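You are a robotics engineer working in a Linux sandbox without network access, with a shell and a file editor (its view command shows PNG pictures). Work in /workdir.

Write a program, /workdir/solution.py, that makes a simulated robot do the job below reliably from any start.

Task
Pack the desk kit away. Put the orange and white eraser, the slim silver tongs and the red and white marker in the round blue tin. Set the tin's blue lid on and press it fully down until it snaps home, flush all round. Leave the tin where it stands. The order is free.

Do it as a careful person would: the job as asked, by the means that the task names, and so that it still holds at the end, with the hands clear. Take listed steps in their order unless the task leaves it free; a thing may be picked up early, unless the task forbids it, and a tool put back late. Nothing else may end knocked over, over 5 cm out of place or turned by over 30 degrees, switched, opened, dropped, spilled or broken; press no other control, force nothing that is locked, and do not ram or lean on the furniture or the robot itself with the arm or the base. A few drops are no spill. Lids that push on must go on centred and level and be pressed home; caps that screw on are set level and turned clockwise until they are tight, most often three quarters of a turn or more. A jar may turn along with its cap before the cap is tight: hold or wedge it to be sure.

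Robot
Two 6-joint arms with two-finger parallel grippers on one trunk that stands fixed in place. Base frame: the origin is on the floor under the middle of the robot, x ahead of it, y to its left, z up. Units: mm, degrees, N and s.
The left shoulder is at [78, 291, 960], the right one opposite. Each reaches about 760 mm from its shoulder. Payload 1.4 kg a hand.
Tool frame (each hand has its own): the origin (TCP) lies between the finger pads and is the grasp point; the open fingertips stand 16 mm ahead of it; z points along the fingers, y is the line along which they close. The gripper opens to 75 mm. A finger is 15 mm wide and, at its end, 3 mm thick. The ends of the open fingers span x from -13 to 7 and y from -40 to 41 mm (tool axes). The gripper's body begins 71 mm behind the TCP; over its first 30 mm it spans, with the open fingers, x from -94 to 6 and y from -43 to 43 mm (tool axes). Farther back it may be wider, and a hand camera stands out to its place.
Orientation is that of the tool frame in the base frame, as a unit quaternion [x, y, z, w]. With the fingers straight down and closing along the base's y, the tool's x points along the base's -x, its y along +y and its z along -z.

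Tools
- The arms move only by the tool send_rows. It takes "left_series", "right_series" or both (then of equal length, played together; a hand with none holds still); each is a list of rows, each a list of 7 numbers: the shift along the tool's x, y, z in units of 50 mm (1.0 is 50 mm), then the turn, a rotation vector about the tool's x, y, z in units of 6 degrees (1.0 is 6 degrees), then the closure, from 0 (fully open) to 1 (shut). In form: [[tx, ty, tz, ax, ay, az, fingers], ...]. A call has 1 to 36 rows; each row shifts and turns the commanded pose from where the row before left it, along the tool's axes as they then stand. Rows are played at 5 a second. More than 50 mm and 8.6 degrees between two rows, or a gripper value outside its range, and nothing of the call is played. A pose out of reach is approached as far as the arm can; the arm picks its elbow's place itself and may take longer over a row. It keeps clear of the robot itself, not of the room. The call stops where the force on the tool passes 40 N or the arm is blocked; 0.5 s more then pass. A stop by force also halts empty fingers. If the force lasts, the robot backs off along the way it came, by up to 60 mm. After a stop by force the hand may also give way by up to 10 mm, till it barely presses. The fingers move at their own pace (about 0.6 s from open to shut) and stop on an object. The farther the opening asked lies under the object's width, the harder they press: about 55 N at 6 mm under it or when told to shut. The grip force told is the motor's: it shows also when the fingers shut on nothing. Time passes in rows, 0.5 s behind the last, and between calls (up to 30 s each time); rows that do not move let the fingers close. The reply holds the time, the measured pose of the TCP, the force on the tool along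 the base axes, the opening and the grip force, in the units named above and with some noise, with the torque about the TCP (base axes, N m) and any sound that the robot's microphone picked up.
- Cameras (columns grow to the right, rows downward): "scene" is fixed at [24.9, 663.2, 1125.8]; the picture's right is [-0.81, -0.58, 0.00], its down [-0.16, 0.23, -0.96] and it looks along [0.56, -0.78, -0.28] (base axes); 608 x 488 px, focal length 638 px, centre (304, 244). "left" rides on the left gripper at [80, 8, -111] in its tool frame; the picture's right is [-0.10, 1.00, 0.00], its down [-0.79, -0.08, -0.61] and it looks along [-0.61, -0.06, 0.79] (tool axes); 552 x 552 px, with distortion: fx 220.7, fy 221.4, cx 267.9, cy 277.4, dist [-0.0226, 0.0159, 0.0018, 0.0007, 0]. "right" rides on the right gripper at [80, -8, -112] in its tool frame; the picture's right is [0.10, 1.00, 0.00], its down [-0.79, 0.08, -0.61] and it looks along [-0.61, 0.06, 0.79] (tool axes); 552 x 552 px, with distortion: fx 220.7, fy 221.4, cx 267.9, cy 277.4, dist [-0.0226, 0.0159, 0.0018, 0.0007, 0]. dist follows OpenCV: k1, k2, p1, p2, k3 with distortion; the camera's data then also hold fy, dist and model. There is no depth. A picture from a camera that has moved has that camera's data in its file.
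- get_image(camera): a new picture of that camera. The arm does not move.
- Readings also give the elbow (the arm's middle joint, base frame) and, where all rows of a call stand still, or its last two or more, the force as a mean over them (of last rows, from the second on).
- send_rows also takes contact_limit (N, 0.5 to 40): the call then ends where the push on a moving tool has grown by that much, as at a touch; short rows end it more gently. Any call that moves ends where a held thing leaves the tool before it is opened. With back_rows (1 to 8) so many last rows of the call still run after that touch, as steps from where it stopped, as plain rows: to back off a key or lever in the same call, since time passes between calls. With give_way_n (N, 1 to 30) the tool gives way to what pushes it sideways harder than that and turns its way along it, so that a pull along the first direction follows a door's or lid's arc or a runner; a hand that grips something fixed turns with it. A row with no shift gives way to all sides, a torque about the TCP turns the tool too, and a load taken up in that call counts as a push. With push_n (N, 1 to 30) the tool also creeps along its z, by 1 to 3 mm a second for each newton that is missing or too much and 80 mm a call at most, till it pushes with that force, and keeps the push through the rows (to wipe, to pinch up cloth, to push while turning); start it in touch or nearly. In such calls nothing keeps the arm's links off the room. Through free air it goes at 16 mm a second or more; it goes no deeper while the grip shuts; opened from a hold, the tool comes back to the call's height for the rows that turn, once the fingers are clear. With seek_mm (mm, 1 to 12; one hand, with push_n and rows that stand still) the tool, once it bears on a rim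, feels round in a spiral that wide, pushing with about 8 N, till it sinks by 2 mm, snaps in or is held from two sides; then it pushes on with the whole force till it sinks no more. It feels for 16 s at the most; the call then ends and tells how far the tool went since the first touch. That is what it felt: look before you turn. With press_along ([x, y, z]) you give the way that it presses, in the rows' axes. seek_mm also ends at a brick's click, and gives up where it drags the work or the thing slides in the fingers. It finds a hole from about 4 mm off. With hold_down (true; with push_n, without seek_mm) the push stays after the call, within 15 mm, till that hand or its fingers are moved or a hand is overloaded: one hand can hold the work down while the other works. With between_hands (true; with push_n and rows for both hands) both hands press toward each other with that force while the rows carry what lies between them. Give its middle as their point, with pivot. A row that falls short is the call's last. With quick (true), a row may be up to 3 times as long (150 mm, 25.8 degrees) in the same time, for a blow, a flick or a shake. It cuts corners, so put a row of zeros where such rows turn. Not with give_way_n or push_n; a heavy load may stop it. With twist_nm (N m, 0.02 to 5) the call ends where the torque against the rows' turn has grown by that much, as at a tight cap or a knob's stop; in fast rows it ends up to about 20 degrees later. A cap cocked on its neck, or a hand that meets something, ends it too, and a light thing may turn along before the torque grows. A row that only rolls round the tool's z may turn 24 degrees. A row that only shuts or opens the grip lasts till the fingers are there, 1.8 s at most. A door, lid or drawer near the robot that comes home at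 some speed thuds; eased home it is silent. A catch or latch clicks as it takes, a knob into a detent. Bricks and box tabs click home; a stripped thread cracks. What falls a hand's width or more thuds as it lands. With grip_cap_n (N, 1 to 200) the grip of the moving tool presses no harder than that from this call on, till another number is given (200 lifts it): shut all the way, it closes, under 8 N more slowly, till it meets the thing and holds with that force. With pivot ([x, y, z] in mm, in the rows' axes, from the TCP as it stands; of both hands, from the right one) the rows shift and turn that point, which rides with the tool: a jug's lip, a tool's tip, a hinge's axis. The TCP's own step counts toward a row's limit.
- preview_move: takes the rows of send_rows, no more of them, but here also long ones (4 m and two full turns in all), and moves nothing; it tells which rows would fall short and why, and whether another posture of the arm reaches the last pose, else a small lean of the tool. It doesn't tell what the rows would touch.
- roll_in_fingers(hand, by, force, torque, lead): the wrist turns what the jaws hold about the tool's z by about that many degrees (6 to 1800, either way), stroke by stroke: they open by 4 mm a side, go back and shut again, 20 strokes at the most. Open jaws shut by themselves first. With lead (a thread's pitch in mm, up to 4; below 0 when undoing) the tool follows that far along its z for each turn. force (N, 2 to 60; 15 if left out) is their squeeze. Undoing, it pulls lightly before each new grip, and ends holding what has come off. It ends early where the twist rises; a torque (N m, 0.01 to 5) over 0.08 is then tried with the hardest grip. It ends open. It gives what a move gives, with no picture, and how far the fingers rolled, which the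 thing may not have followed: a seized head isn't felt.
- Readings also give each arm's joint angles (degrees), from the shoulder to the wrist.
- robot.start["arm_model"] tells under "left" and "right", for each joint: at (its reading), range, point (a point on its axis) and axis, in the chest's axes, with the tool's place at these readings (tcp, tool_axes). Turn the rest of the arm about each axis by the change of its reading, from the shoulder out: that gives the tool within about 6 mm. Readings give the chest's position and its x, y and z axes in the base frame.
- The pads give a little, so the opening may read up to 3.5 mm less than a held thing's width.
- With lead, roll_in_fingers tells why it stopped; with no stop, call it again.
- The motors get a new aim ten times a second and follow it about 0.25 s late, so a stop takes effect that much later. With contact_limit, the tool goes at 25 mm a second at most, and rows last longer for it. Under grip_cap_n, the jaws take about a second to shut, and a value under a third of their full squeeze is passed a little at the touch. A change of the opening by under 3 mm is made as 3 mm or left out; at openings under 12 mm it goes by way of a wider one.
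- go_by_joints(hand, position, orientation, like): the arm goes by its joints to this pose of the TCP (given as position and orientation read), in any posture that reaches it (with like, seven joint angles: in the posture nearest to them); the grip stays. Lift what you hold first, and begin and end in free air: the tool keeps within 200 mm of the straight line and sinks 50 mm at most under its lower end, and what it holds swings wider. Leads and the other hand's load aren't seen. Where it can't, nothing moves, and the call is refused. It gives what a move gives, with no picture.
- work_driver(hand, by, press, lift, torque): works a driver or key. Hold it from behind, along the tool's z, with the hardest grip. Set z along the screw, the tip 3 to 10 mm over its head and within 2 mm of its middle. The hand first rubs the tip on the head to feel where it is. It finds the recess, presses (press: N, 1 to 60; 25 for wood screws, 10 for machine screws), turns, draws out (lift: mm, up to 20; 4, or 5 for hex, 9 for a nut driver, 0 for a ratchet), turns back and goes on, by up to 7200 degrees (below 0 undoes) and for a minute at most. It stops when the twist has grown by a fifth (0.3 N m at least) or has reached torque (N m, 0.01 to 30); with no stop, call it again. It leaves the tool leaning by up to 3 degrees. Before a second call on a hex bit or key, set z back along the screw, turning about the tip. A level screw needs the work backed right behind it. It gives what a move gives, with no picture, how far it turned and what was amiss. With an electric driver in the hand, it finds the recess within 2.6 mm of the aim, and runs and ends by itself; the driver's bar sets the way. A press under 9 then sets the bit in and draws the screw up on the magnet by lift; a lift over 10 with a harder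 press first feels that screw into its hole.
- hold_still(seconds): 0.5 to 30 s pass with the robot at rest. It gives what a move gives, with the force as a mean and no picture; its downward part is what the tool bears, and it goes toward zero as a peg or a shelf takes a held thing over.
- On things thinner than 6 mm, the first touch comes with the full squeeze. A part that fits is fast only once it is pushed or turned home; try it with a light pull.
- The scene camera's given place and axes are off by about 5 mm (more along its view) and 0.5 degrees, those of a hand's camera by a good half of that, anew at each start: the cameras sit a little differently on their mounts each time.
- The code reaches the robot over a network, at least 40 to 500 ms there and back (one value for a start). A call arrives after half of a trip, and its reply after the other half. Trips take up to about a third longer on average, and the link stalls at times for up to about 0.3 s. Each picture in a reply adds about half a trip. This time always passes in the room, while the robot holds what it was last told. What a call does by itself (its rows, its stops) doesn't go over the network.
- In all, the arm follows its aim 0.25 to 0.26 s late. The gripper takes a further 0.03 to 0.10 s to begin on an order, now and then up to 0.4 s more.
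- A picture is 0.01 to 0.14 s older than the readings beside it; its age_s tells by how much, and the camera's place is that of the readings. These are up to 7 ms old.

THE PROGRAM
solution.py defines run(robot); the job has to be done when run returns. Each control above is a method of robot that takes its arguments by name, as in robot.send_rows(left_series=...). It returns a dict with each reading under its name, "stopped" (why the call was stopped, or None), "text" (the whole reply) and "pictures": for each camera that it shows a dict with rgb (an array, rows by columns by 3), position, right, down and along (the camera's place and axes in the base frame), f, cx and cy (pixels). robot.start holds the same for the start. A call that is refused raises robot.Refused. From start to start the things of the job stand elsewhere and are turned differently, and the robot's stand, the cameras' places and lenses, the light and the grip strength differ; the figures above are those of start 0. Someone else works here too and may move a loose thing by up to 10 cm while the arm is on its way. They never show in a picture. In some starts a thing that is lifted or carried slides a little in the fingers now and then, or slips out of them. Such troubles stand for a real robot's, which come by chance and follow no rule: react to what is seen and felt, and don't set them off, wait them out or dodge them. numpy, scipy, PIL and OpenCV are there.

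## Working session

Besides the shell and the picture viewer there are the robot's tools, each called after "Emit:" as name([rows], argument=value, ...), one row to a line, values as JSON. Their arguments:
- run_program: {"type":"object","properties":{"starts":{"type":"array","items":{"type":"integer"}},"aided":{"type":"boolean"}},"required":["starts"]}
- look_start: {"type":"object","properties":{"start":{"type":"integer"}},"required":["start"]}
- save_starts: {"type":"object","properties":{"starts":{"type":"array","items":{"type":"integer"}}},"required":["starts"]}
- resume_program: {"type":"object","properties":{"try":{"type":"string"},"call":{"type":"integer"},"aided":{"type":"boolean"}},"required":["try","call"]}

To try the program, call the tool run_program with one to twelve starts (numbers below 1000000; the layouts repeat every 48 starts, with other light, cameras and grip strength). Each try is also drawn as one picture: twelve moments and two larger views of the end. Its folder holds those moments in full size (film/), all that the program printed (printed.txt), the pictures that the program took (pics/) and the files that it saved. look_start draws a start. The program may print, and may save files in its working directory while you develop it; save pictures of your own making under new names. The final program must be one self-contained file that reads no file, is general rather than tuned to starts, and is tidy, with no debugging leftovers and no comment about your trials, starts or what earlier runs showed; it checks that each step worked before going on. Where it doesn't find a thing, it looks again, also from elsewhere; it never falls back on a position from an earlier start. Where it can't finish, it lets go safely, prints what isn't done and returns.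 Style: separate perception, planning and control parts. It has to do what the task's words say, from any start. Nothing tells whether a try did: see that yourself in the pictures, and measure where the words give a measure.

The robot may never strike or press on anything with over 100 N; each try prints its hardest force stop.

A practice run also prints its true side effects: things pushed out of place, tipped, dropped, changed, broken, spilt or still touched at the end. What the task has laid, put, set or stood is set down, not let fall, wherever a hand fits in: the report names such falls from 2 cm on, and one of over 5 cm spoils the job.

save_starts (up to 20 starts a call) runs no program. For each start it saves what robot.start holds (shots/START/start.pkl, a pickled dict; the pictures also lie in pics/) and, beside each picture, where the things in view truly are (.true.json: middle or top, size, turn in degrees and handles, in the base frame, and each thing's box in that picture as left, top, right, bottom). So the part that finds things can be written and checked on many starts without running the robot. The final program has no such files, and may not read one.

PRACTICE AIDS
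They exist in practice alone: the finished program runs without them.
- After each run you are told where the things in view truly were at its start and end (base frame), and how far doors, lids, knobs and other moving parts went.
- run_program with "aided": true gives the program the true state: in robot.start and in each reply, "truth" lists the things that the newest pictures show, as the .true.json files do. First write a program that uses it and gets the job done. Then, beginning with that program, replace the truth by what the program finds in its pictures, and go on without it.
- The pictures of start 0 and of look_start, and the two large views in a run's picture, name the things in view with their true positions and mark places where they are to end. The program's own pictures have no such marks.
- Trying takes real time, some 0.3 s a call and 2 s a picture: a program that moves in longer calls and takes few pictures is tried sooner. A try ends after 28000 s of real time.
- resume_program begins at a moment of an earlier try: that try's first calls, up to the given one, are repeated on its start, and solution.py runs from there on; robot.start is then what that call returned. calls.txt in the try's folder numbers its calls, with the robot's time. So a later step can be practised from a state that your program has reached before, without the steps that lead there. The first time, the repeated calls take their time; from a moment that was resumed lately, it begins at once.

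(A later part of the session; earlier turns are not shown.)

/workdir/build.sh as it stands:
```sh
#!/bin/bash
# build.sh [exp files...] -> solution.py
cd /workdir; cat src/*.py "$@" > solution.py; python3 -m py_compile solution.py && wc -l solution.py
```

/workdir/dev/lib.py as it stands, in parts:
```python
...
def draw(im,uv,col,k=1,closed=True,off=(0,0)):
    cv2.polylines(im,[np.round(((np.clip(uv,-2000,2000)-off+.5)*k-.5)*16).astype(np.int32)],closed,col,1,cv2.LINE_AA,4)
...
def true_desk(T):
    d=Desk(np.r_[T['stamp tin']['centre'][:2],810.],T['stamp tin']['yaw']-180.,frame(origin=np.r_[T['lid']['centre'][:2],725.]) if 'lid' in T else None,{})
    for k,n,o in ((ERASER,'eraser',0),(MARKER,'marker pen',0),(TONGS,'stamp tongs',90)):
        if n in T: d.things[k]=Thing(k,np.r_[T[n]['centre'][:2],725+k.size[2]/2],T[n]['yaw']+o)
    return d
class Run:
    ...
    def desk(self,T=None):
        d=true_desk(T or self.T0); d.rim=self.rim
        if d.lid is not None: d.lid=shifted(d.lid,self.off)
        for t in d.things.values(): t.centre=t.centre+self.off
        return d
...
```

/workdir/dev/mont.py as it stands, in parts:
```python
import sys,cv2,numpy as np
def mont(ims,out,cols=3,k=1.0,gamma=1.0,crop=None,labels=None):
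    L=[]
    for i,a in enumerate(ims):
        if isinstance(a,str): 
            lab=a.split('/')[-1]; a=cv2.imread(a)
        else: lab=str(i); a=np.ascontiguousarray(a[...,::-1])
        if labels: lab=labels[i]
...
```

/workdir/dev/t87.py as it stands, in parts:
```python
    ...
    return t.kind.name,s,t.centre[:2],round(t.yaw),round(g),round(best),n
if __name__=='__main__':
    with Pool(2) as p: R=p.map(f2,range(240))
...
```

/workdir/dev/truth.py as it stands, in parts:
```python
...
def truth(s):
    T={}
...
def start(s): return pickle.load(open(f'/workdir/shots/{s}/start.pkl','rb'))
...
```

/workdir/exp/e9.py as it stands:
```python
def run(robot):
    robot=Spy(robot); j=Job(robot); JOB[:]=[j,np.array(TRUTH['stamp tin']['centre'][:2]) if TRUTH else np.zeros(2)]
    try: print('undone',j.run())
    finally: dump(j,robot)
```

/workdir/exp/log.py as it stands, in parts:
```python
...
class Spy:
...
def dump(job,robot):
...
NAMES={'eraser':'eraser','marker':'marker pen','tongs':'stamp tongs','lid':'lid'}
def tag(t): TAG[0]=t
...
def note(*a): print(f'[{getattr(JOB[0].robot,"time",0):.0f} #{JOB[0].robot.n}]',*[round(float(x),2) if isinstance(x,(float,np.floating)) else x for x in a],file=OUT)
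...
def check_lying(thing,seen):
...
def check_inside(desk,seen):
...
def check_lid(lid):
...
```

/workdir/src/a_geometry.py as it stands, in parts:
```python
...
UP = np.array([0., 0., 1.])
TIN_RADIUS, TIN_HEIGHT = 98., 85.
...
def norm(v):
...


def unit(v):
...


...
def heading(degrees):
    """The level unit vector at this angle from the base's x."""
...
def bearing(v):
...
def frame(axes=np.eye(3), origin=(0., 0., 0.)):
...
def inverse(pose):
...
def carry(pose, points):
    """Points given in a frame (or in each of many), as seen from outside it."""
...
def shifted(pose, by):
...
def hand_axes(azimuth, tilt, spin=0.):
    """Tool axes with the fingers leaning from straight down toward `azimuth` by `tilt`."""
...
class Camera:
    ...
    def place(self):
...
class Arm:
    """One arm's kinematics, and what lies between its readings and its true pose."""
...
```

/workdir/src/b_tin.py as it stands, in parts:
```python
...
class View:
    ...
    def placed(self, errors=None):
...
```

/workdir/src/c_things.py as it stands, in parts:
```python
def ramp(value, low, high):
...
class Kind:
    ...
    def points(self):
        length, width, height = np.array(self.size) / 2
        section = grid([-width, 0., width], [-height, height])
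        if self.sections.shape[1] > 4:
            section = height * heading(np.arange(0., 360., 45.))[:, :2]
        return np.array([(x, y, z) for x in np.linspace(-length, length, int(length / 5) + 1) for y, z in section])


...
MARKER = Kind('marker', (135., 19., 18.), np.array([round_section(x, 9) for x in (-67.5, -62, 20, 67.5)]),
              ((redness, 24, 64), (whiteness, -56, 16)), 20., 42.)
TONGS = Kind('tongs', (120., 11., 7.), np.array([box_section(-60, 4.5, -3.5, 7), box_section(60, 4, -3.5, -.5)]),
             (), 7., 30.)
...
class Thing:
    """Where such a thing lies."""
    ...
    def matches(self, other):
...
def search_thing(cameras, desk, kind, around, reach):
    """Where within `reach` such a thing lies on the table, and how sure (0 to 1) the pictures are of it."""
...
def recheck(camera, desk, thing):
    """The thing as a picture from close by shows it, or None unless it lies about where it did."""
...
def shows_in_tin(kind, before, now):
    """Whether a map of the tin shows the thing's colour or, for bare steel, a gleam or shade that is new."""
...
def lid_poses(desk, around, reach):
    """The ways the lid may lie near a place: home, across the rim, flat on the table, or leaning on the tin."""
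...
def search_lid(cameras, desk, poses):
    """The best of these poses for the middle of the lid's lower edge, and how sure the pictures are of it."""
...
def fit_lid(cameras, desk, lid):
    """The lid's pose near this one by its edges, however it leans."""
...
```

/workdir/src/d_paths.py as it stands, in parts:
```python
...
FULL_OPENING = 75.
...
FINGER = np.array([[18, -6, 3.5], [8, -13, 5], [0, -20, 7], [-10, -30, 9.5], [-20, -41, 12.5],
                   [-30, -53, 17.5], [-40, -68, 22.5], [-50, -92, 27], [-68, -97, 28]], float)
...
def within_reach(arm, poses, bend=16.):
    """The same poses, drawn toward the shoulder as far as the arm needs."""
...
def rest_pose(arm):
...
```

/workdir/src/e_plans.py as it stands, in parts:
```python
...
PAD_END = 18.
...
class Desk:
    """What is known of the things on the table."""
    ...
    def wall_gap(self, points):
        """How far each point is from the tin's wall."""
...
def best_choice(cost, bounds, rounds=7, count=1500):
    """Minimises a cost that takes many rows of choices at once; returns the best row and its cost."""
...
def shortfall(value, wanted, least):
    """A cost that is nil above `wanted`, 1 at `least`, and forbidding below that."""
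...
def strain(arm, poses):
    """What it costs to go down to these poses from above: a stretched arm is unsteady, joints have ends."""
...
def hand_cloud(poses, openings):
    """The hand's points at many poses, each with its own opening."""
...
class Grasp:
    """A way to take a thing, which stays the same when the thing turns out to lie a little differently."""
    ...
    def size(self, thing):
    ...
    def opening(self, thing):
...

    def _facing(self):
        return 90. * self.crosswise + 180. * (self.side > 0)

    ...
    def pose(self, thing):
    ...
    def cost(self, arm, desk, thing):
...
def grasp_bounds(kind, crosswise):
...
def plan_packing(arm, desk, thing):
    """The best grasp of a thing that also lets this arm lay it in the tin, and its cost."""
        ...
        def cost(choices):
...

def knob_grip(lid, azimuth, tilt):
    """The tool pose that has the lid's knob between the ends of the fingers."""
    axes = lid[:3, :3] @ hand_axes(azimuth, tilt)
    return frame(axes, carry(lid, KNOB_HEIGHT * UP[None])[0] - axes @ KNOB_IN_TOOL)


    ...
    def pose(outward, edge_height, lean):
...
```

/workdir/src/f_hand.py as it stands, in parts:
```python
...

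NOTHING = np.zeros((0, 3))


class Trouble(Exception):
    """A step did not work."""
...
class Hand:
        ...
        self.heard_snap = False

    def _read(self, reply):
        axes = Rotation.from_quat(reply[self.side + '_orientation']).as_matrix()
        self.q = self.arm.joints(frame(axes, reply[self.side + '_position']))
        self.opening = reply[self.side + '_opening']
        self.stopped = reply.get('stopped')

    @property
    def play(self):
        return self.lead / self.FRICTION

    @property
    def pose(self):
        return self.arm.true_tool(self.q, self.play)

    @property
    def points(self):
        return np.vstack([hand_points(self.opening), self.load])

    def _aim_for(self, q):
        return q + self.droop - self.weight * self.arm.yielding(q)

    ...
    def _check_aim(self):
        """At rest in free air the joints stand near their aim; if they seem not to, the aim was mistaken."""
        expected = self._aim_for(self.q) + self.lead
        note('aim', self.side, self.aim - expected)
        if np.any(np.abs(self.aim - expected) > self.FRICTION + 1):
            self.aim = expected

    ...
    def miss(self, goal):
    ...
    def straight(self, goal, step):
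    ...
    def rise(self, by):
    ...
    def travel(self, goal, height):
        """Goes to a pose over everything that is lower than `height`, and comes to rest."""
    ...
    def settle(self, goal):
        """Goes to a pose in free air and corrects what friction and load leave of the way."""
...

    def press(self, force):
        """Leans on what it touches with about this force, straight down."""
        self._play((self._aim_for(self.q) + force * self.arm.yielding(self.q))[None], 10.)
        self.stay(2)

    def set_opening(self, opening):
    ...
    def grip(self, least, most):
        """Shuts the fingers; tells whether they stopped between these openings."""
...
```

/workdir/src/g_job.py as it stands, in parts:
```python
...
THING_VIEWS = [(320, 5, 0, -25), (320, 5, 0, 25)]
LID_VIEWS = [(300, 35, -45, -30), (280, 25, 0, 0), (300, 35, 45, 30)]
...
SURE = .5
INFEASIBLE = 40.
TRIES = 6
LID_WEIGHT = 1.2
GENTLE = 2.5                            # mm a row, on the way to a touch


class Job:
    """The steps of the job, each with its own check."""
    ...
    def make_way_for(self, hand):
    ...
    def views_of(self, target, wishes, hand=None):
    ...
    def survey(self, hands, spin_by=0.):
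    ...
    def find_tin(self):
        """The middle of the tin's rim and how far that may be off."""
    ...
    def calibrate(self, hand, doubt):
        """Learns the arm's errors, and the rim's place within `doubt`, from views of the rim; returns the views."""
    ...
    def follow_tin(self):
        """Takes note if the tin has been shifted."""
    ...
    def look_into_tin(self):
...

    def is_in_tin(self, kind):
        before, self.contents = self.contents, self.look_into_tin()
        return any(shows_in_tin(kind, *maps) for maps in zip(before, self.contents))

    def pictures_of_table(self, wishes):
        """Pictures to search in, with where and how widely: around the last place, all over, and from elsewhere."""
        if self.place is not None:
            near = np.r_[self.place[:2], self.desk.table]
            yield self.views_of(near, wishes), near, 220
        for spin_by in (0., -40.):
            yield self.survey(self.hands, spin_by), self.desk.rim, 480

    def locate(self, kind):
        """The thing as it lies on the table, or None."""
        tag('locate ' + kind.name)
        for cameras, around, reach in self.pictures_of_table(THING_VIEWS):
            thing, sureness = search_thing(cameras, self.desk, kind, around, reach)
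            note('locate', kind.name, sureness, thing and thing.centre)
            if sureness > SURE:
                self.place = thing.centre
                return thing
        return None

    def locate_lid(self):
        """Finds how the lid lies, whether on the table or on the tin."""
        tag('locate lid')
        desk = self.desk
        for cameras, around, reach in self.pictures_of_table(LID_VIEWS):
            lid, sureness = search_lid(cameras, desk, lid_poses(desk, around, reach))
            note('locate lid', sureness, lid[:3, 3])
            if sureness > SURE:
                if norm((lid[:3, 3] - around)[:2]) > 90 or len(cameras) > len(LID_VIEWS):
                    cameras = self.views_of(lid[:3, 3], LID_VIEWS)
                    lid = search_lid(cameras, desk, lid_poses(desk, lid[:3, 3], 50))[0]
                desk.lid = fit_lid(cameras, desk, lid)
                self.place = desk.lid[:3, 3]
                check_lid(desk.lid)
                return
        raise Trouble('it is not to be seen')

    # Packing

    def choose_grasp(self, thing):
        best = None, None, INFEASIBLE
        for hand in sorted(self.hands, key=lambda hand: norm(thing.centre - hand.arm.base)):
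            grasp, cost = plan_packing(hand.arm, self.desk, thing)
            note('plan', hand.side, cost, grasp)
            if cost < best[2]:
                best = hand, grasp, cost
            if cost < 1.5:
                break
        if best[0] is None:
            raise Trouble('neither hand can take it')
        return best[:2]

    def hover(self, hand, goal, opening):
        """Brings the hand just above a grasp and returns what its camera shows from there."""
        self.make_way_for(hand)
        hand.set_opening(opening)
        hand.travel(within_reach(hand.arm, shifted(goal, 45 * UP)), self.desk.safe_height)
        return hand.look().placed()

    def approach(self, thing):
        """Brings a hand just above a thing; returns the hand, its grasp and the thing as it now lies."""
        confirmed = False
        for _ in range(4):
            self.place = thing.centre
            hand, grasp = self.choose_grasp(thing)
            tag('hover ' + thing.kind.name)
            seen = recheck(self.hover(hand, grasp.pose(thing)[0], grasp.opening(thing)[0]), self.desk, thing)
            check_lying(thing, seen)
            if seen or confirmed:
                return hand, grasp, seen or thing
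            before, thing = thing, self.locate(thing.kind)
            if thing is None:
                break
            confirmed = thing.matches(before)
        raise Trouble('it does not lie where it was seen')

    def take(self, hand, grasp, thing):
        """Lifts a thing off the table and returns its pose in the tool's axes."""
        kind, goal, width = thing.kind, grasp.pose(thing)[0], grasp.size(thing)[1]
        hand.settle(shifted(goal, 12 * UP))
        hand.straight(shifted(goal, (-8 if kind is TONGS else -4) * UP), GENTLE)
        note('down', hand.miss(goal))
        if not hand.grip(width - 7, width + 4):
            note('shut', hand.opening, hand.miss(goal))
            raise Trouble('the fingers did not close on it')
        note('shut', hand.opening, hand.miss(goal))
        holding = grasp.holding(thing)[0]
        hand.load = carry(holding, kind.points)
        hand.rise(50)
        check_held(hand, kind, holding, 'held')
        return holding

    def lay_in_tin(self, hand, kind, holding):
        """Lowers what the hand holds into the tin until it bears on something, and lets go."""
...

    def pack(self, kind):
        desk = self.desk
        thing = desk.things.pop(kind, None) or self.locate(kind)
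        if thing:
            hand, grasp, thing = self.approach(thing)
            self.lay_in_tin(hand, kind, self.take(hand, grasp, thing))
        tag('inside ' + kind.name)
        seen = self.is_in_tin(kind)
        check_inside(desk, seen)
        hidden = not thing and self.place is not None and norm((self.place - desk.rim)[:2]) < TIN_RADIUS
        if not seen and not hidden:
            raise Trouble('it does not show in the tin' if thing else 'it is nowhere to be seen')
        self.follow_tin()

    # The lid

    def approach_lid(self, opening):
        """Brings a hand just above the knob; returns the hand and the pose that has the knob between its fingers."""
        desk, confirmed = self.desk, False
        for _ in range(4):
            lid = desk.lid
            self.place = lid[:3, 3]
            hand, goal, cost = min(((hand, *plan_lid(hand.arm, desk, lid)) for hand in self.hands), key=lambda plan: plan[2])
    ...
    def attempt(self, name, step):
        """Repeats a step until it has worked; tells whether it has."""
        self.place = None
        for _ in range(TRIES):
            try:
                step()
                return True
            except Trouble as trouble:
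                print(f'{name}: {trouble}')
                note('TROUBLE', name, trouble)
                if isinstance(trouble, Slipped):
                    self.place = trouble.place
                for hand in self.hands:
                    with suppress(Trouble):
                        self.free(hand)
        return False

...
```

View /workdir/runs/024_start164/film.png

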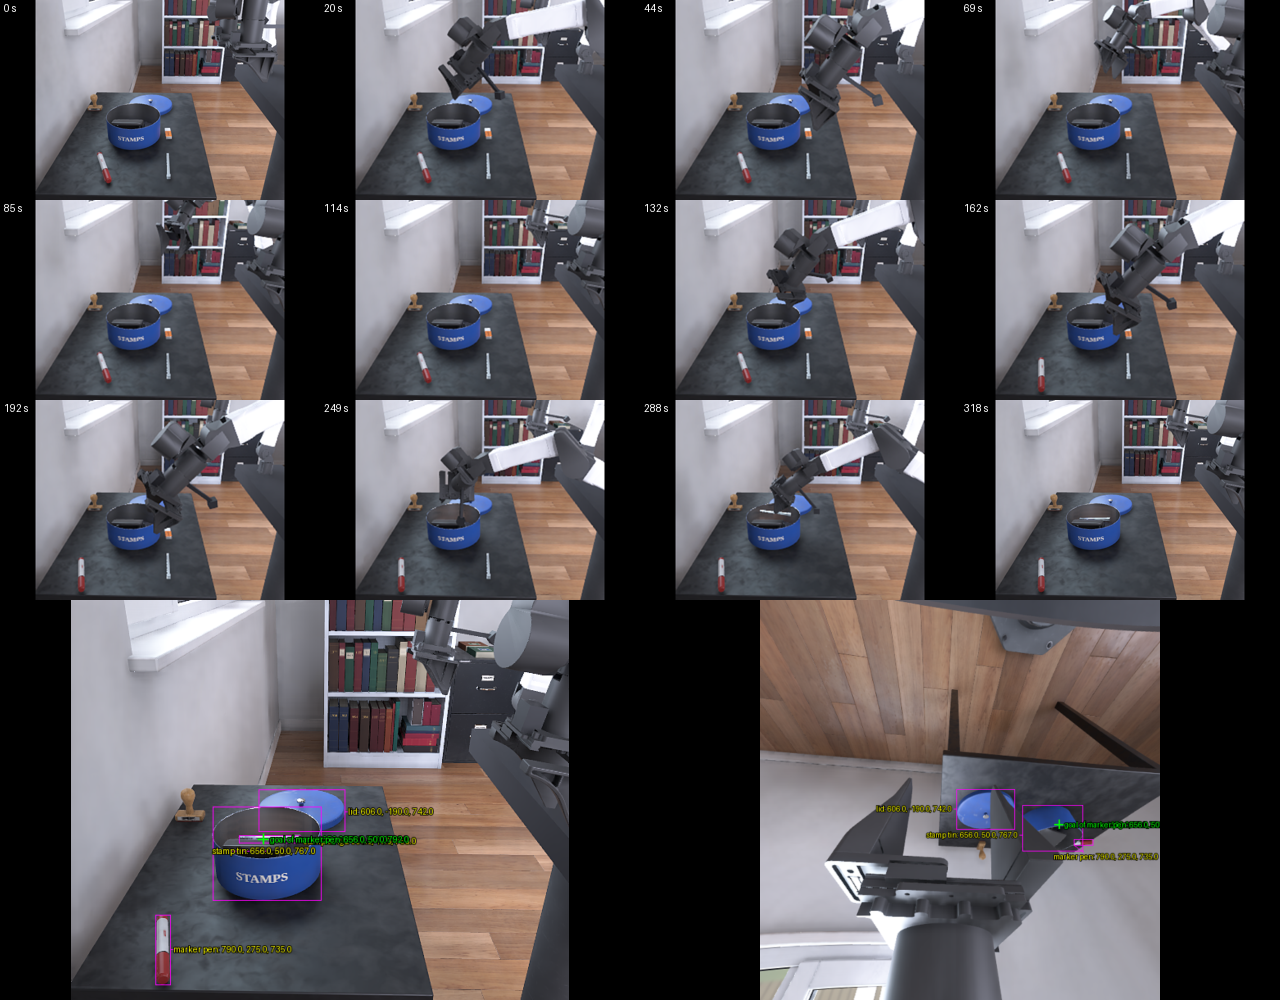

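```bash
cd /workdir/dev && sed -i 's/self.FRICTION + 1):/self.FRICTION + 1.5):/' ../src/f_hand.py && cat > t90.py <<'E'
from lib import *
from multiprocessing import Pool
a=Arm(start(20),'left')
def f(x):
    r,ang=x; d=true_desk(truth(20)); t=Thing(MARKER,np.array([60.+r,300,734]),float(ang)); d.things={MARKER:t}
    g,c=plan_packing(a,d,t)
    k=replace(MARKER,most_roll=28.,most_offset=55.); t=replace(t,kind=k); d.things={}
    b=grasp_bounds(k,False); b[3]=(-48,48)
    ch,c2=best_choice(lambda ch:Grasp(False,*ch.T).cost(a,d,t),b,9)
    return f'{min(c,99):4.1f}/{min(c2,99):4.1f}'
if __name__=='__main__':
    R=(620,645,670,695,720,745); A=(0,30,45,60,75,90)
    with Pool(2) as p: O=p.map(f,[(r,x) for r in R for x in A])
    print(A)
    for i,r in enumerate(R): print(r,*O[i*len(A):(i+1)*len(A)])
E
OMP_NUM_THREADS=1 OPENBLAS_NUM_THREADS=1 python3 t90.py
```

```text
(0, 30, 45, 60, 75, 90)
620  1.1/ 0.2  1.1/ 0.2  1.2/ 0.3  1.6/ 0.5  1.9/ 0.8  2.8/ 0.9
645  0.9/ 0.2  1.3/ 0.3  1.3/ 0.5  1.9/ 0.8  2.7/ 1.2  3.8/ 1.5
670  1.7/ 0.4  1.4/ 0.5  1.7/ 0.8  2.9/ 1.2  4.2/ 1.9  5.5/ 2.7
695  1.5/ 0.7  1.8/ 0.9  2.1/ 1.2  3.4/ 2.0  7.0/ 3.3 79.3/ 4.8
720  2.8/ 1.3  3.6/ 1.5  4.8/ 1.9  8.3/ 3.6 99.0/ 6.7 99.0/67.1
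745  7.0/ 3.1 60.0/ 2.5 69.9/ 3.5 99.0/60.8 99.0/99.0 99.0/99.0
```

```bash
cd /workdir && python3 - <<'E'
p='src/e_plans.py'; s=open(p).read()
s=s.replace('''def knob_grip(lid''','''def plan_drawing(arm, desk, thing):
    """How a shut finger can bear on a thing and draw it nearer or off the tin: the pose, the stroke and the cost.

    A round thing rolls under the finger at half its pace, so the finger has to reach well over it.
    """
    kind, inward = thing.kind, (arm.base - thing.centre) * [1, 1, 0]
    gap = desk.wall_gap(carry(thing.pose, kind.points)).min()
    way = unit(unit(inward) * ramp(norm(inward), 520, 680)
               + unit((thing.centre - desk.rim) * [1, 1, 0]) * (ramp(gap, 40, 5) + .01))

    def poses(choices):
        along, overhang, tilt, swing, side = choices.T
        axes = hand_axes(bearing(-way) + swing, tilt, np.copysign(85., side))
        thickness = np.interp(overhang, PAD_END - FINGER[:, 0], FINGER[:, 2])
        touch = np.c_[0 * tilt, -np.sign(axes[:, 2, 1]) * thickness, PAD_END - overhang]
        top = carry(thing.pose, np.c_[along, 0 * along, 0 * along + kind.size[2] / 2])
        return frame(axes, top - (axes @ touch[..., None])[..., 0])

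    def cost(choices):
        _, overhang, tilt, swing, _ = choices.T
        cloud = hand_cloud(poses(choices), 0.)
        cloud = np.concatenate([cloud, cloud + 45 * way], 1)
        return (.5 * strain(arm, poses(choices)) + (swing / 40) ** 2 + kind.rolls * ((28 - overhang) / 14) ** 2
                + ((tilt - 52) / 25) ** 2 + shortfall(desk.gap(cloud, kind).min(1), 10, 2))

    end = kind.size[0] / 2 - 14
    overhangs = (7, 28) if kind.rolls else (3, 4)
    choice, value = best_choice(cost, [(-end, end), overhangs, (46, 62), (-60, 60), (-1, 1)], 5, 300)
    return poses(choice[None])[0], way * (2 * choice[1] - 5 if kind.rolls else 40), value


def knob_grip(lid''')
open(p,'w').write(s)

p='src/c_things.py'; s=open(p).read()
s=s.replace('''    @property
    def points(self):
        length, width, height = np.array(self.size) / 2''','''    @property
    def rolls(self):
        return self.sections.shape[1] > 4

    @property
    def points(self):
        length, width, height = np.array(self.size) / 2''').replace("        if self.sections.shape[1] > 4:\n","        if self.rolls:\n")
open(p,'w').write(s)

p='src/f_hand.py'; s=open(p).read()
s=s.replace('''    def press(self, force):''','''    def touch_down(self, goal, beyond):
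        """Comes down gently on a pose, aiming a little beyond it, and further if the joints stick above it."""
        self.settle(shifted(goal, 12 * UP))
        for _ in range(3):
            self.straight(shifted(goal, -beyond * UP), GENTLE)
            note('down', self.miss(goal))
            if self.miss(goal)[2] > -1.5:
                break
            beyond += 5

    def drag(self, goal, force):
        """Bears down on what it touches with about this force on the way to the goal."""
        self.weight = -force
        self.straight(self.pose, 6.)
        self.straight(goal, 4.)
        self.weight = 0.

    def press(self, force):''')
s=s.replace("NOTHING = np.zeros((0, 3))\n","NOTHING = np.zeros((0, 3))\nGENTLE = 2.5                            # mm a row, on the way to a touch\n")
open(p,'w').write(s)

p='src/g_job.py'; s=open(p).read()
s=s.replace("GENTLE = 2.5                            # mm a row, on the way to a touch\n","")
s=s.replace('''        hand.settle(shifted(goal, 12 * UP))
        hand.straight(shifted(goal, (-8 if kind is TONGS else -4) * UP), GENTLE)
        note('down', hand.miss(goal))
''','''        hand.touch_down(goal, 8 if kind is TONGS else 4)
''')
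s=s.replace('''    def take(self, hand''','''    def draw(self, thing):
        """Draws a thing that lies awkwardly to a better place with a fingertip; tells whether a hand could."""
        hand, goal, stroke, cost = min(((hand, *plan_drawing(hand.arm, self.desk, thing)) for hand in self.hands),
                                       key=lambda plan: plan[3])
        note('draw', hand.side, cost, stroke, np.degrees(np.arccos(-goal[2, 2])))
        if cost > INFEASIBLE:
            return False
        tag('hover ' + thing.kind.name)
        seen = recheck(self.hover(hand, goal, FULL_OPENING), self.desk, thing)
        check_lying(thing, seen)
        if seen:
            goal = seen.pose @ inverse(thing.pose) @ goal
            hand.set_opening(0.)
            hand.touch_down(goal, 3)
            hand.drag(shifted(goal, stroke), 2.)
            note('dragged', hand.miss(shifted(goal, stroke)))
            hand.rise(50)
            hand.set_opening(FULL_OPENING)
        return True

    def take(self, hand''')
open(p,'w').write(s)
E
cat > exp/e13.py <<'E'

def run(robot):
    robot=Spy(robot); j=Job(robot); JOB[:]=[j,np.zeros(2)]
    j.hands[0].travel(rest_pose(j.hands[0].arm),0.)
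    h=j.hands[0]; rim,doubt=j.find_tin(); desk=j.desk=Desk(rim,things={}); j.calibrate(h,doubt); j.hands=[h]
    t=TRUTH; desk.punch_yaw=t['stamp tin']['yaw']-180.
    def tru(k):
        t=TRUTH[NAMES[k.name]]; return np.array(t['centre'][:2]),t['yaw'],t['tilt']
    for k,n in ((MARKER,3),(TONGS,1)):
        j.place=np.array(TRUTH[NAMES[k.name]]['centre'],float)
        th=j.locate(k)
        for i in range(n):
            b=tru(k); ok=j.draw(th); th=j.locate(k); a=tru(k)
            note('RESULT',k.name,ok,b,'moved',a[0]-b[0],'turned',a[1]-b[1],'tilt',a[2])
    dump(j,robot)
E
./build.sh exp/log.py exp/e13.py
```

```text
1955 solution.py
```

Emit:
run_program(starts=[164,20,36,47], aided=true)

```text
start 164: the program ran to its end; ended at 172 s after 102 calls; force stops 0; side effects: none; picture: runs/025_start164/film.png
truly, at the start (base frame, mm): eraser middle [528.0, 48.0, 731.0], turned -85.0 degrees; stamp tin middle [656.0, 50.0, 767.0], turned 180.0 degrees; stamp tongs middle [530.0, 224.0, 726.0], turned -179.0 degrees; marker pen middle [730.0, 244.0, 734.0], turned 115.0 degrees; lid middle [606.0, -190.0, 742.0], turned -180.0 degrees; stamp tongs leg middle [530.0, 234.0, 731.0], turned to -0.0 degrees (shut 0.0, open 4.0)
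truly, at the end (base frame, mm): eraser middle [528.0, 48.0, 731.0], turned -85.0 degrees; stamp tin middle [656.0, 50.0, 767.0], turned 180.0 degrees; stamp tongs middle [530.0, 224.0, 726.0], turned -179.0 degrees; marker pen middle [585.0, 258.0, 734.0], turned 109.0 degrees; lid middle [606.0, -190.0, 742.0], turned -180.0 degrees; stamp tongs leg middle [530.0, 234.0, 731.0], turned to -0.0 degrees (shut 0.0, open 4.0); hole punch lever middle [676.0, 60.0, 787.0], turned to -0.0 degrees (shut 0.0, open 16.0); hole punch middle [676.0, 50.0, 748.0], turned 180.0 degrees
truly, parts that move: stamp tongs leg turns from 0 (shut) to 4 (open) degrees: -0 at the start, -0 to -0 on the way, -0 at the end; hole punch lever turns from 0 (shut) to 16 (open) degrees: -0 at the start, -0 to -0 on the way, -0 at the end

start 20: the program ran to its end; ended at 166 s after 112 calls; force stops 0; side effects: none; picture: runs/025_start20/film.png
truly, at the start (base frame, mm): eraser middle [528.0, 48.0, 731.0], turned -85.0 degrees; stamp tin middle [656.0, 50.0, 767.0], turned 180.0 degrees; stamp tongs middle [530.0, 224.0, 726.0], turned -179.0 degrees; marker pen middle [730.0, 244.0, 734.0], turned 115.0 degrees; lid middle [606.0, -190.0, 742.0], turned -180.0 degrees; stamp tongs leg middle [530.0, 234.0, 731.0], turned to -0.0 degrees (shut 0.0, open 4.0); hole punch lever middle [676.0, 60.0, 787.0], turned to -0.0 degrees (shut 0.0, open 16.0)
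truly, at the end (base frame, mm): eraser middle [528.0, 48.0, 731.0], turned -85.0 degrees; stamp tin middle [656.0, 50.0, 767.0], turned 180.0 degrees; stamp tongs middle [531.0, 224.0, 726.0], turned 180.0 degrees; marker pen middle [583.0, 258.0, 734.0], turned 110.0 degrees; lid middle [606.0, -190.0, 742.0], turned -180.0 degrees; stamp tongs leg middle [531.0, 234.0, 731.0], turned to -0.0 degrees (shut 0.0, open 4.0); hole punch lever middle [676.0, 60.0, 787.0], turned to -0.0 degrees (shut 0.0, open 16.0); hole punch middle [676.0, 50.0, 748.0], turned 180.0 degrees
truly, parts that move: stamp tongs leg turns from 0 (shut) to 4 (open) degrees: -0 at the start, -0 to 3.6 on the way, -0 at the end; hole punch lever turns from 0 (shut) to 16 (open) degrees: -0 at the start, -0 to -0 on the way, -0 at the end

start 36: the program ran to its end; ended at 176 s after 109 calls; force stops 0; side effects: none; picture: runs/025_start36/film.png
truly, at the start (base frame, mm): eraser middle [427.0, 65.0, 731.0], turned -75.0 degrees; stamp tin middle [570.0, 28.0, 767.0], turned 180.0 degrees; stamp tongs middle [534.0, 256.0, 726.0], turned -85.0 degrees; marker pen middle [681.0, 215.0, 734.0], turned 75.0 degrees; lid middle [520.0, -212.0, 742.0], turned -180.0 degrees; stamp tongs leg middle [524.0, 255.0, 731.0], turned to -0.0 degrees (shut 0.0, open 4.0); hole punch lever middle [590.0, 38.0, 787.0], turned to -0.0 degrees (shut 0.0, open 16.0); hole punch middle [590.0, 28.0, 748.0], turned 180.0 degrees
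truly, at the end (base frame, mm): eraser middle [427.0, 65.0, 731.0], turned -75.0 degrees; stamp tin middle [570.0, 28.0, 767.0], turned 180.0 degrees; stamp tongs middle [503.0, 254.0, 726.0], turned -61.0 degrees; marker pen middle [557.0, 255.0, 735.0], turned 71.0 degrees; lid middle [520.0, -212.0, 742.0], turned -180.0 degrees; stamp tongs leg middle [494.0, 249.0, 731.0], turned to -0.0 degrees (shut 0.0, open 4.0); hole punch lever middle [590.0, 38.0, 787.0], turned to -0.0 degrees (shut 0.0, open 16.0); hole punch middle [590.0, 28.0, 748.0], turned 180.0 degrees
truly, parts that move: stamp tongs leg turns from 0 (shut) to 4 (open) degrees: -0 at the start, -0 to 4 on the way, -0 at the end; hole punch lever turns from 0 (shut) to 16 (open) degrees: -0 at the start, -0 to -0 on the way, -0 at the end

start 47: the program ran to its end; ended at 173 s after 110 calls; force stops 0; side effects: none; picture: runs/025_start47/film.png
truly, at the start (base frame, mm): eraser middle [476.0, 28.0, 731.0], turned -1.0 degrees; stamp tin middle [676.0, 0.0, 767.0], turned 180.0 degrees; stamp tongs middle [559.0, 83.0, 726.0], turned 0.0 degrees; marker pen middle [729.0, 196.0, 734.0], turned -113.0 degrees; lid middle [626.0, -240.0, 742.0], turned 180.0 degrees; stamp tongs leg middle [559.0, 73.0, 731.0], turned to -0.0 degrees (shut 0.0, open 4.0)
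truly, at the end (base frame, mm): eraser middle [476.0, 28.0, 731.0], turned -1.0 degrees; stamp tin middle [676.0, 0.0, 767.0], turned 180.0 degrees; stamp tongs middle [558.0, 83.0, 726.0], turned 0.0 degrees; marker pen middle [633.0, 212.0, 735.0], turned -101.0 degrees; lid middle [626.0, -240.0, 742.0], turned 180.0 degrees; stamp tongs leg middle [558.0, 73.0, 731.0], turned to -0.0 degrees (shut 0.0, open 4.0); hole punch lever middle [696.0, 10.0, 787.0], turned to -0.0 degrees (shut 0.0, open 16.0); hole punch middle [696.0, 0.0, 748.0], turned 180.0 degrees
truly, parts that move: stamp tongs leg turns from 0 (shut) to 4 (open) degrees: -0 at the start, -0 to 1.3 on the way, -0 at the end; hole punch lever turns from 0 (shut) to 16 (open) degrees: -0 at the start, -0 to -0 on the way, -0 at the end
```

```bash
cd /workdir && for s in 164 20 36 47; do echo == $s; grep "RESULT\|draw\|dragged\| down \|!!" runs/025_start$s/log.txt | sed 's/np.float64//g; s/array//g' | cut -c1-170; done
```

```text
== 164
[52 #34] draw left 0.0 [-50.8   4.7   0. ] 52.03
[65 #41] down [-2.2  0.4 -2. ]
[67 #42] down [-5.5  0.9 -1.3]
[72 #44] dragged [-1.8  2.9 -2. ]
[84 #52] RESULT marker True (([730., 244.]), 115.0, 0) moved [-48.   2.] turned 1.0 tilt 0
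[84 #52] draw left 0.0 [-50.7   5.3   0. ] 51.89
[97 #59] down [-2.1 -0.3  0.3]
[102 #61] dragged [-1.7  0.4  0.1]
[115 #69] RESULT marker True (([682., 246.]), 116.0, 0) moved [-49.   6.] turned -3.0 tilt 0
[115 #69] draw left 0.0 [-50.4   7.7   0. ] 52.0
[130 #76] down [-1.6 -0.5 -0.1]
[135 #78] dragged [-0.8 -0.3  0.6]
[147 #86] RESULT marker True (([633., 252.]), 113.0, 0) moved [-48.   6.] turned -4.0 tilt 0
[155 #92] draw left 0.0 [-23.2  32.6   0. ] 52.06
[172 #102] RESULT tongs True (([530., 224.]), -179.0, 0) moved [0. 0.] turned 0.0 tilt 0
== 20
[43 #34] draw left 0.0 [-50.8   4.6   0. ] 52.03
[57 #42] down [-2.  -0.2 -1.5]
[58 #43] down [-4.7  0.6 -0.8]
[63 #45] dragged [-1.7  2.3 -1.6]
[74 #53] RESULT marker True (([730., 244.]), 115.0, 0) moved [-47.   2.] turned 0.0 tilt 0
[74 #53] draw left 0.0 [-50.7   5.2   0. ] 51.9
[88 #62] down [-2.9  1.2 -0.1]
[93 #64] dragged [-1.6 -0.2  0.5]
[104 #72] RESULT marker True (([683., 246.]), 115.0, 0) moved [-51.   7.] turned -3.0 tilt 0
[104 #72] draw left 0.0 [-50.7   5.6   0. ] 52.02
[116 #79] down [-1.4  0.4  0.4]
[121 #81] dragged [-0.3  0.6  1.2]
[132 #89] RESULT marker True (([632., 253.]), 112.0, 0) moved [-49.   5.] turned -2.0 tilt 0
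[139 #95] draw left 0.0 [-23.2  32.6   0. ] 52.03
[151 #102] down [-0.1 -0.4  2. ]
[154 #104] dragged [ 2.9 -0.2  7.4]
[166 #112] RESULT tongs True (([530., 224.]), -179.0, 0) moved [1. 0.] turned 359.0 tilt 0
== 36
[48 #34] draw left 0.0 [-50.5   7.3   0. ] 52.1
[62 #42] down [0.3 0.3 1.4]
[67 #44] dragged [ 0.3 -0.6  1.8]
[80 #52] RESULT marker True (([681., 215.]), 75.0, 0) moved [-48.   8.] turned 2.0 tilt 0
[80 #52] draw left 0.0 [-50.2   9.    0. ] 52.25
[93 #59] down [-0.1  0.8  2.2]
[98 #61] dragged [-2.2  0.7 -2.2]
[110 #69] RESULT marker True (([633., 223.]), 77.0, 0) moved [-39.   7.] turned 0.0 tilt 86
[110 #69] draw left 0.0 [-40.7  30.7   0. ] 51.95
[122 #76] down [-1.9 -0.8  1.9]
[127 #78] dragged [0.9 1.2 1.5]
[140 #86] RESULT marker True (([594., 230.]), 77.0, 86) moved [-39.  25.] turned -6.0 tilt 102
[147 #92] draw left 0.0 [-11.3  38.4   0. ] 52.01
[160 #99] down [-2.  -0.3  2.1]
[164 #101] dragged [-0.2 -1.4  5.9]
[176 #109] RESULT tongs True (([500., 262.]), -69.0, 0) moved [ 3. -8.] turned 8.0 tilt 0
== 47
[47 #34] draw left 0.02 [-50.1   8.1   0. ] 52.85
[59 #41] down [-0.8  0.2  1.3]
[64 #43] dragged [-4.2  0.6 -5.2]
[76 #51] RESULT marker True (([729., 196.]), -113.0, 0) moved [-33.   2.] turned 15.0 tilt 54
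[76 #51] draw left 0.01 [-48.2  16.7   0. ] 52.1
[89 #59] down [-0.8  0.5  0.7]
[94 #61] dragged [-5.3  4.2 -5.9]
[106 #69] RESULT marker True (([696., 198.]), -98.0, 54) moved [-26.   9.] turned -2.0 tilt 179
[106 #69] draw left 0.01 [-50.3   8.4   0. ] 52.17
[118 #76] down [-2.   0.   0.9]
[123 #78] dragged [-3.9  1.4 -2.9]
[136 #86] RESULT marker True (([670., 207.]), -100.0, 179) moved [-37.   5.] turned -1.0 tilt 90
[142 #92] draw left 0.01 [-33.3  22.2   0. ] 52.11
[156 #100] down [-2.1 -0.2  2. ]
[160 #102] dragged [2.1 0.2 5.1]
[172 #110] RESULT tongs True (([559.,  83.]), 0.0, 0) moved [-1.  0.] turned 0.0 tilt 0
```

```bash
cd /workdir && python3 - <<'E'
p='src/e_plans.py'; s=open(p).read()
a=s.index('def plan_drawing'); b=s.index('def knob_grip(lid')
s=s[:a]+'''def plan_drawing(arm, desk, thing):
    """How a shut finger can bear on a round thing and draw it nearer or off the tin: pose, stroke and cost.

    The thing may roll under the finger at half its pace, so the finger has to reach well over it.
    """
    kind, inward = thing.kind, (arm.base - thing.centre) * [1, 1, 0]
    body = carry(thing.pose, kind.points)
    need = (unit(inward) * ramp(norm(inward), 540, 640)
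            + unit((thing.centre - desk.rim) * [1, 1, 0]) * ramp(desk.wall_gap(body).min(), 35, 10))

    def poses(choices):
        along, overhang, tilt, veer, swing, side = choices.T
        axes = hand_axes(bearing(-need) + veer + swing, tilt, np.copysign(85., side))
        thickness = np.interp(overhang, PAD_END - FINGER[:, 0], FINGER[:, 2])
        touch = np.c_[0 * tilt, -np.sign(axes[:, 2, 1]) * thickness, PAD_END - overhang]
        top = carry(thing.pose, np.c_[along, 0 * along, 0 * along + kind.size[2] / 2])
        return frame(axes, top - (axes @ touch[..., None])[..., 0])

    def strokes(choices):
        return (2 * choices[:, 1:2] - 5) * heading(bearing(need) + choices[:, 3])

    def cost(choices):
        _, overhang, tilt, veer, swing, _ = choices.T
        cloud, stroke = hand_cloud(poses(choices), 0.), strokes(choices)[:, None]
        room = desk.gap(body + stroke, kind).min(1)
        return (.5 * strain(arm, poses(choices)) + (veer / 35) ** 2 + (swing / 35) ** 2 + ((28 - overhang) / 14) ** 2
                + ((tilt - 52) / 25) ** 2 + 3 * ramp(room, 20, -10) + 3 * ramp(norm(need), .6, 0)
                + shortfall(desk.gap(np.hstack([cloud, cloud + stroke]), kind).min(1), 10, 2))

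    end = kind.size[0] / 2 - 14
    choice, value = best_choice(cost, [(-end, end), (7, 28), (46, 62), (-40, 40), (-50, 50), (-1, 1)], 5, 300)
    return poses(choice[None])[0], strokes(choice[None])[0], value


'''+s[b:]
open(p,'w').write(s)

p='src/g_job.py'; s=open(p).read()
a=s.index('    def choose_grasp'); b=s.index('    def take(self, hand')
s=s[:a]+'''    def choose_grasp(self, thing):
        """The best hand and grasp for packing a thing, and what the taking alone costs."""
        best = None, None, INFEASIBLE
        for hand in sorted(self.hands, key=lambda hand: norm(thing.centre - hand.arm.base)):
            grasp, cost = plan_packing(hand.arm, self.desk, thing)
            note('plan', hand.side, cost, grasp)
            if cost < best[2]:
                best = hand, grasp, cost
            if cost < 1.5:
                break
        hand, grasp, cost = best
        return hand, grasp, grasp.cost(hand.arm, self.desk, thing)[0] if hand else cost

    def hover(self, hand, goal, opening):
        """Brings the hand just above a grasp and returns what its camera shows from there."""
        self.make_way_for(hand)
        hand.set_opening(opening)
        hand.travel(within_reach(hand.arm, shifted(goal, 45 * UP)), self.desk.safe_height)
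        return hand.look().placed()

    def draw(self, thing, worth):
        """Draws a thing to a better place with a fingertip, unless that costs more than it is worth; tells which."""
        hand, goal, stroke, cost = min(((hand, *plan_drawing(hand.arm, self.desk, thing)) for hand in self.hands),
                                       key=lambda plan: plan[3])
        note('draw', hand.side, cost, worth, stroke, np.degrees(np.arccos(-goal[2, 2])))
        if cost > worth:
            return False
        tag('hover ' + thing.kind.name)
        seen = recheck(self.hover(hand, goal, FULL_OPENING), self.desk, thing)
        check_lying(thing, seen)
        if seen:
            goal = seen.pose @ inverse(thing.pose) @ goal
            hand.set_opening(0.)
            hand.touch_down(goal, 3)
            hand.drag(shifted(goal, stroke), 2.)
            hand.rise(50)
            hand.set_opening(FULL_OPENING)
        return True

    def approach(self, thing):
        """Brings a hand just above a thing; returns the hand, its grasp and the thing as it now lies."""
        confirmed = False
        for look in range(6):
            self.place = thing.centre
            hand, grasp, cost = self.choose_grasp(thing)
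            if not (thing.kind.rolls and look < 4 and cost > EASY and self.draw(thing, cost - EASY)):
                if hand is None:
                    raise Trouble('neither hand can take it')
                tag('hover ' + thing.kind.name)
                seen = recheck(self.hover(hand, grasp.pose(thing)[0], grasp.opening(thing)[0]), self.desk, thing)
                check_lying(thing, seen)
                if seen or confirmed:
                    return hand, grasp, seen or thing
            before, thing = thing, self.locate(thing.kind)
            if thing is None:
                break
            confirmed = thing.matches(before)
        raise Trouble('it does not lie where it was seen')

'''+s[b:]
s=s.replace("INFEASIBLE = 40.\n","EASY, INFEASIBLE = 1.5, 40.             # costs of a plan\n")
open(p,'w').write(s)
E
cd dev; cat > t91.py <<'E'
from lib import *
from multiprocessing import Pool
def f(x):
    s,c,yaw=x; d=true_desk(truth(s)); t=d.things.pop(MARKER); out=f'{s}:'
    if c: t=Thing(MARKER,np.r_[c,734.],yaw)
    a=Arm(start(s),'left')
    for i in range(4):
        g,c=plan_packing(a,d,t); c=g.cost(a,d,t)[0] if c<40 else 40
        out+=f' [{t.centre[:2]} grasp {c:.1f}'
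        if c<1.5: break
        P,st,dc=plan_drawing(a,d,t); out+=f' draw {dc:.1f} {st[:2]} tilt {np.degrees(np.arccos(-P[2,2])):.0f}]'
        if dc>c-1.5: break
        t=Thing(MARKER,t.centre+.8*st,t.yaw)
    return out
if __name__=='__main__':
    X=[(s,None,0) for s in (3,20,21,31,35,36,38,40,41,42,47)]+[(20,(790,275),107.),(47,(798,136),-107.),(36,(715,147),59.),(42,(767,208),-113.),(20,(787,196),88.),(40,(775,173),-126.),(47,(785,167),-132.),(0,(605,60),0.),(0,(493,-50),90.),(20,(808,300),90.)]
    with Pool(2) as p:
        for o in p.map(f,X): print(o)
E
OMP_NUM_THREADS=1 OPENBLAS_NUM_THREADS=1 python3 t91.py
```

```text
3: [[645. 186.] grasp 0.4
20: [[730. 244.] grasp 2.2 draw 0.0 [-50.8   4.2] tilt 52] [[689.4 247.3] grasp 1.0
21: [[701. 266.] grasp 0.5
31: [[736. 256.] grasp 1.5
35: [[707. 164.] grasp 1.2
36: [[681. 215.] grasp 2.6 draw 0.0 [-50.5   6.9] tilt 52] [[640.6 220.5] grasp 1.2
38: [[698. 129.] grasp 1.0
40: [[720. 185.] grasp 1.1
41: [[629. 254.] grasp 0.4
42: [[721. 257.] grasp 1.2
47: [[729. 196.] grasp 3.9 draw 0.0 [-49.4  10.1] tilt 53] [[689.4 204.1] grasp 1.8 draw 0.0 [-50.4   7.5] tilt 52] [[649.1 210.1] grasp 0.8
20: [[790. 275.] grasp 40.0 draw 0.4 [-46.4   4.6] tilt 62] [[752.9 278.7] grasp 4.5 draw 0.0 [-50.1   2.1] tilt 54] [[712.8 280.4] grasp 2.0 draw 0.0 [-50.8   1.4] tilt 52] [[672.2 281.6] grasp 1.0
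47: [[798. 136.] grasp 40.0 draw 53.5 [-12.1  10.8] tilt 62]
36: [[715. 147.] grasp 40.0 draw 0.1 [-38.5  33.4] tilt 55] [[684.2 173.7] grasp 3.1 draw 0.0 [-31.8  38.3] tilt 53] [[658.7 204.4] grasp 1.8 draw 0.0 [-47.4  14.7] tilt 52] [[620.8 216.2] grasp 0.5
42: [[767. 208.] grasp 40.0 draw 0.5 [-44.2  12. ] tilt 60] [[731.6 217.6] grasp 6.1 draw 0.0 [-50.3   8.2] tilt 55] [[691.4 224.2] grasp 3.3 draw 0.0 [-44.2  25.4] tilt 52] [[656.  244.5] grasp 1.6 draw 0.1 [-50.8   5. ] tilt 52]
20: [[787. 196.] grasp 40.0 draw 1.1 [-35.5   8.2] tilt 62] [[758.6 202.6] grasp 40.0 draw 0.2 [-43.   22.3] tilt 59] [[724.2 220.4] grasp 4.1 draw 0.1 [-41.2  30. ] tilt 53] [[691.2 244.4] grasp 2.2 draw 0.0 [-49.5  12. ] tilt 52]
40: [[775. 173.] grasp 40.0 draw 0.3 [-47.2   7.3] tilt 60] [[737.2 178.9] grasp 3.0 draw 0.0 [-49.4   9.1] tilt 53] [[697.7 186.1] grasp 1.4
47: [[785. 167.] grasp 40.0 draw 1.5 [-28.   12.8] tilt 62] [[762.6 177.3] grasp 5.7 draw 0.4 [-42.8  17.7] tilt 61] [[728.3 191.4] grasp 2.0 draw 0.0 [-50.4   7.9] tilt 52] [[688.  197.7] grasp 1.0
0: [[605.  60.] grasp 2.0 draw 0.2 [-26.8  42.1] tilt 56] [[583.6  93.7] grasp 0.6
0: [[493. -50.] grasp 1.9 draw 3.3 [-15.6   3.7] tilt 52]
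20: [[808. 300.] grasp 40.0 draw 42.5 [-9.  -0.4] tilt 62]
```

```bash
cd /workdir && python3 - <<'E'
p='src/e_plans.py'; s=open(p).read()
s=s.replace("(7, 28), (46, 62),","(7, 28), (46, 66),")
s=s.replace('''    def _facing(self):''','''    def grip_range(self, thing):
        """The openings at which the fingers may stop on the thing, also if it lies on its side."""
        _, width, height = self.size(thing)
        return (width - 7 if self.crosswise else max(height - 5, 3)), width + 4

    def _facing(self):''')
open(p,'w').write(s)

p='src/g_job.py'; s=open(p).read()
a=s.index('    def is_in_tin'); b=s.index('    # Packing')
s=s[:a]+'''    def is_in_tin(self, kind):
        tag('inside ' + kind.name)
        contents = self.look_into_tin()
        seen = any(shows_in_tin(kind, *maps) for maps in zip(self.contents, contents))
        check_inside(self.desk, seen)
        if seen:
            self.contents = contents
        return seen

    def search_near(self, kind, place):
        """The thing as it lies on the table near this place, or None."""
        if place is None:
            return None
        tag('locate ' + kind.name)
        near = np.r_[place[:2], self.desk.table]
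        thing, sureness = search_thing(self.views_of(near, THING_VIEWS), self.desk, kind, near, 220)
        note('locate', kind.name, sureness, thing and thing.centre)
        return thing if sureness > SURE else None

    def search_widely(self, kind):
        """The thing as it lies anywhere on the table, or None. A second round looks from elsewhere."""
        for spin_by in (0., -40.):
            tag('search ' + kind.name)
            guess, sureness = search_thing(self.survey(self.hands, spin_by), self.desk, kind, self.desk.rim, 480)
            note('search', kind.name, sureness, guess and guess.centre)
            thing = sureness > .3 and self.search_near(kind, guess.centre)
            if thing:
                return thing
        return None

    def pictures_for_lid(self):
        """Pictures to search in, with where and how widely: around the last place, all over, and from elsewhere."""
        if self.place is not None:
            near = np.r_[self.place[:2], self.desk.table]
            yield self.views_of(near, LID_VIEWS), near, 220
        for spin_by in (0., -40.):
            yield self.survey(self.hands, spin_by), self.desk.rim, 480

    def locate_lid(self):
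        """Finds how the lid lies, whether on the table or on the tin."""
        tag('locate lid')
        desk = self.desk
        for cameras, around, reach in self.pictures_for_lid():
            lid, sureness = search_lid(cameras, desk, lid_poses(desk, around, reach))
            note('locate lid', sureness, lid[:3, 3])
            if sureness > SURE:
                if norm((lid[:3, 3] - around)[:2]) > 90 or len(cameras) > len(LID_VIEWS):
                    cameras = self.views_of(lid[:3, 3], LID_VIEWS)
                    lid = search_lid(cameras, desk, lid_poses(desk, lid[:3, 3], 50))[0]
                desk.lid = fit_lid(cameras, desk, lid)
                self.place = desk.lid[:3, 3]
                check_lid(desk.lid)
                return
        raise Trouble('it is not to be seen')

'''+s[b:]
s=s.replace("before, thing = thing, self.locate(thing.kind)","before, thing = thing, self.search_near(thing.kind, thing.centre)")
s=s.replace("kind, goal, width = thing.kind, grasp.pose(thing)[0], grasp.size(thing)[1]","kind, goal = thing.kind, grasp.pose(thing)[0]")
s=s.replace("hand.grip(width - 7, width + 4)","hand.grip(*grasp.grip_range(thing))")
a=s.index('    def pack(self'); b=s.index('    # The lid')
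s=s[:a]+'''    def pack(self, kind):
        desk = self.desk
        thing = desk.things.pop(kind, None) or self.search_near(kind, self.place)
        off_tin = np.inf if self.place is None else norm((self.place - desk.rim)[:2]) - TIN_RADIUS
        if not thing and not (off_tin < 60 and self.is_in_tin(kind)):
            thing = self.search_widely(kind)
            if not thing and off_tin > 0:
                raise Trouble('it is nowhere to be seen')
        if thing:
            hand, grasp, thing = self.approach(thing)
            self.lay_in_tin(hand, kind, self.take(hand, grasp, thing))
            if not self.is_in_tin(kind):
                raise Trouble('it does not show in the tin')
        self.follow_tin()

'''+s[b:]
s=s.replace("note('TROUBLE', name, trouble)","note('TROUBLE', name, trouble, getattr(trouble, 'place', 0) - (self.desk.rim if self.desk else 0))")
open(p,'w').write(s)
E
./build.sh exp/log.py exp/e9.py
for s in 148 158 157; do grep -A7 "TROUBLE" runs/024_start$s/log.txt | grep -v " aim " | sed 's/np.float64//g; s/array//g' | cut -c1-170 | head -14;  done; grep -B9 "TROUBLE" runs/024_start157/log.txt | grep -v " aim " | sed 's/np.float64//g; s/array//g' | cut -c1-200; grep -h "left the tool" runs/024*/log.txt | cut -c1-80
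```

```text
1970 solution.py
[226 #117] TROUBLE eraser it slipped out of the fingers
[242 #127] locate eraser 0.87 [420.7 -54.4 730.6]
[242 #127] plan right 0.44 Grasp(crosswise=False, lean=([28.9]), along=([-1.2]), roll=([2.3]), skew=([0.1]), side=([0.9]), margin=([10.8]))
--
[386 #198] TROUBLE lid it slipped out of the fingers
[404 #211] locate lid 0.97 [ 515.5 -235.6  724.6]
[298 #182] TROUBLE lid it slipped out of the fingers
[312 #195] locate lid 0.9 [ 511.6 -282.2  723.7]
--
[331 #208] TROUBLE lid it slipped out of the fingers
[345 #221] locate lid 0.93 [ 519.8 -273.5  723.7]
[257 #145] TROUBLE tongs the fingers did not close on it
[274 #155] locate tongs 0.87 [444.2 112.7 728.7]
[274 #155] plan left 1.14 Grasp(crosswise=False, lean=([43.1]), along=([-18.2]), roll=([-3.8]), skew=([-6.9]), side=([-0.9]), margin=([10.6]))
[238 #136]    inside eraser [-25.9 -73.3 -70. ] yaw 163.0 tilt 90 [729.0, 751.0] (seen)
[238 #137] tin [0.1 0.3 0. ]
[238 #137] plan left 0.4 Grasp(crosswise=False, lean=([30.8]), along=([8.3]), roll=([0.6]), skew=([-0.6]), side=([0.5]), margin=([13.2]))
[249 #141] recheck 0.77 ((0.76), ([-1.2, -2.6]), (0.7)) ((0.76), ([-1.2, -2.6]), (0.7))
[249 #141]    truth hover: true-prior [-5.2  2. ] true-seen [-2.4  1.5]
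[254 #143] down [0.6 0.1 1.4]
[257 #145] shut 0.0 [1.9 0.3 1.9]
[257 #145] TROUBLE tongs the fingers did not close on it
[226 #117]    !! ['stopped in row 8 (right hand): the held thing left the tool; 
[386 #198]    !! ['stopped in row 7 (right hand): the held thing left the tool; 
[237 #144]    !! ['heard: thud, thud, thud', 'stopped in row 7 (left hand): the 
[298 #182]    !! ['stopped in row 7 (right hand): the held thing left the tool; 
[331 #208]    !! ['stopped in row 5 (right hand): the held thing left the tool; 
[163 #104]    !! ['stopped in row 8 (left hand): the held thing left the tool; t
[194 #123]    !! ['stopped in row 8 (left hand): the held thing left the tool; t
[322 #206]    !! ['stopped in row 4 (left hand): the held thing left the tool; t
```

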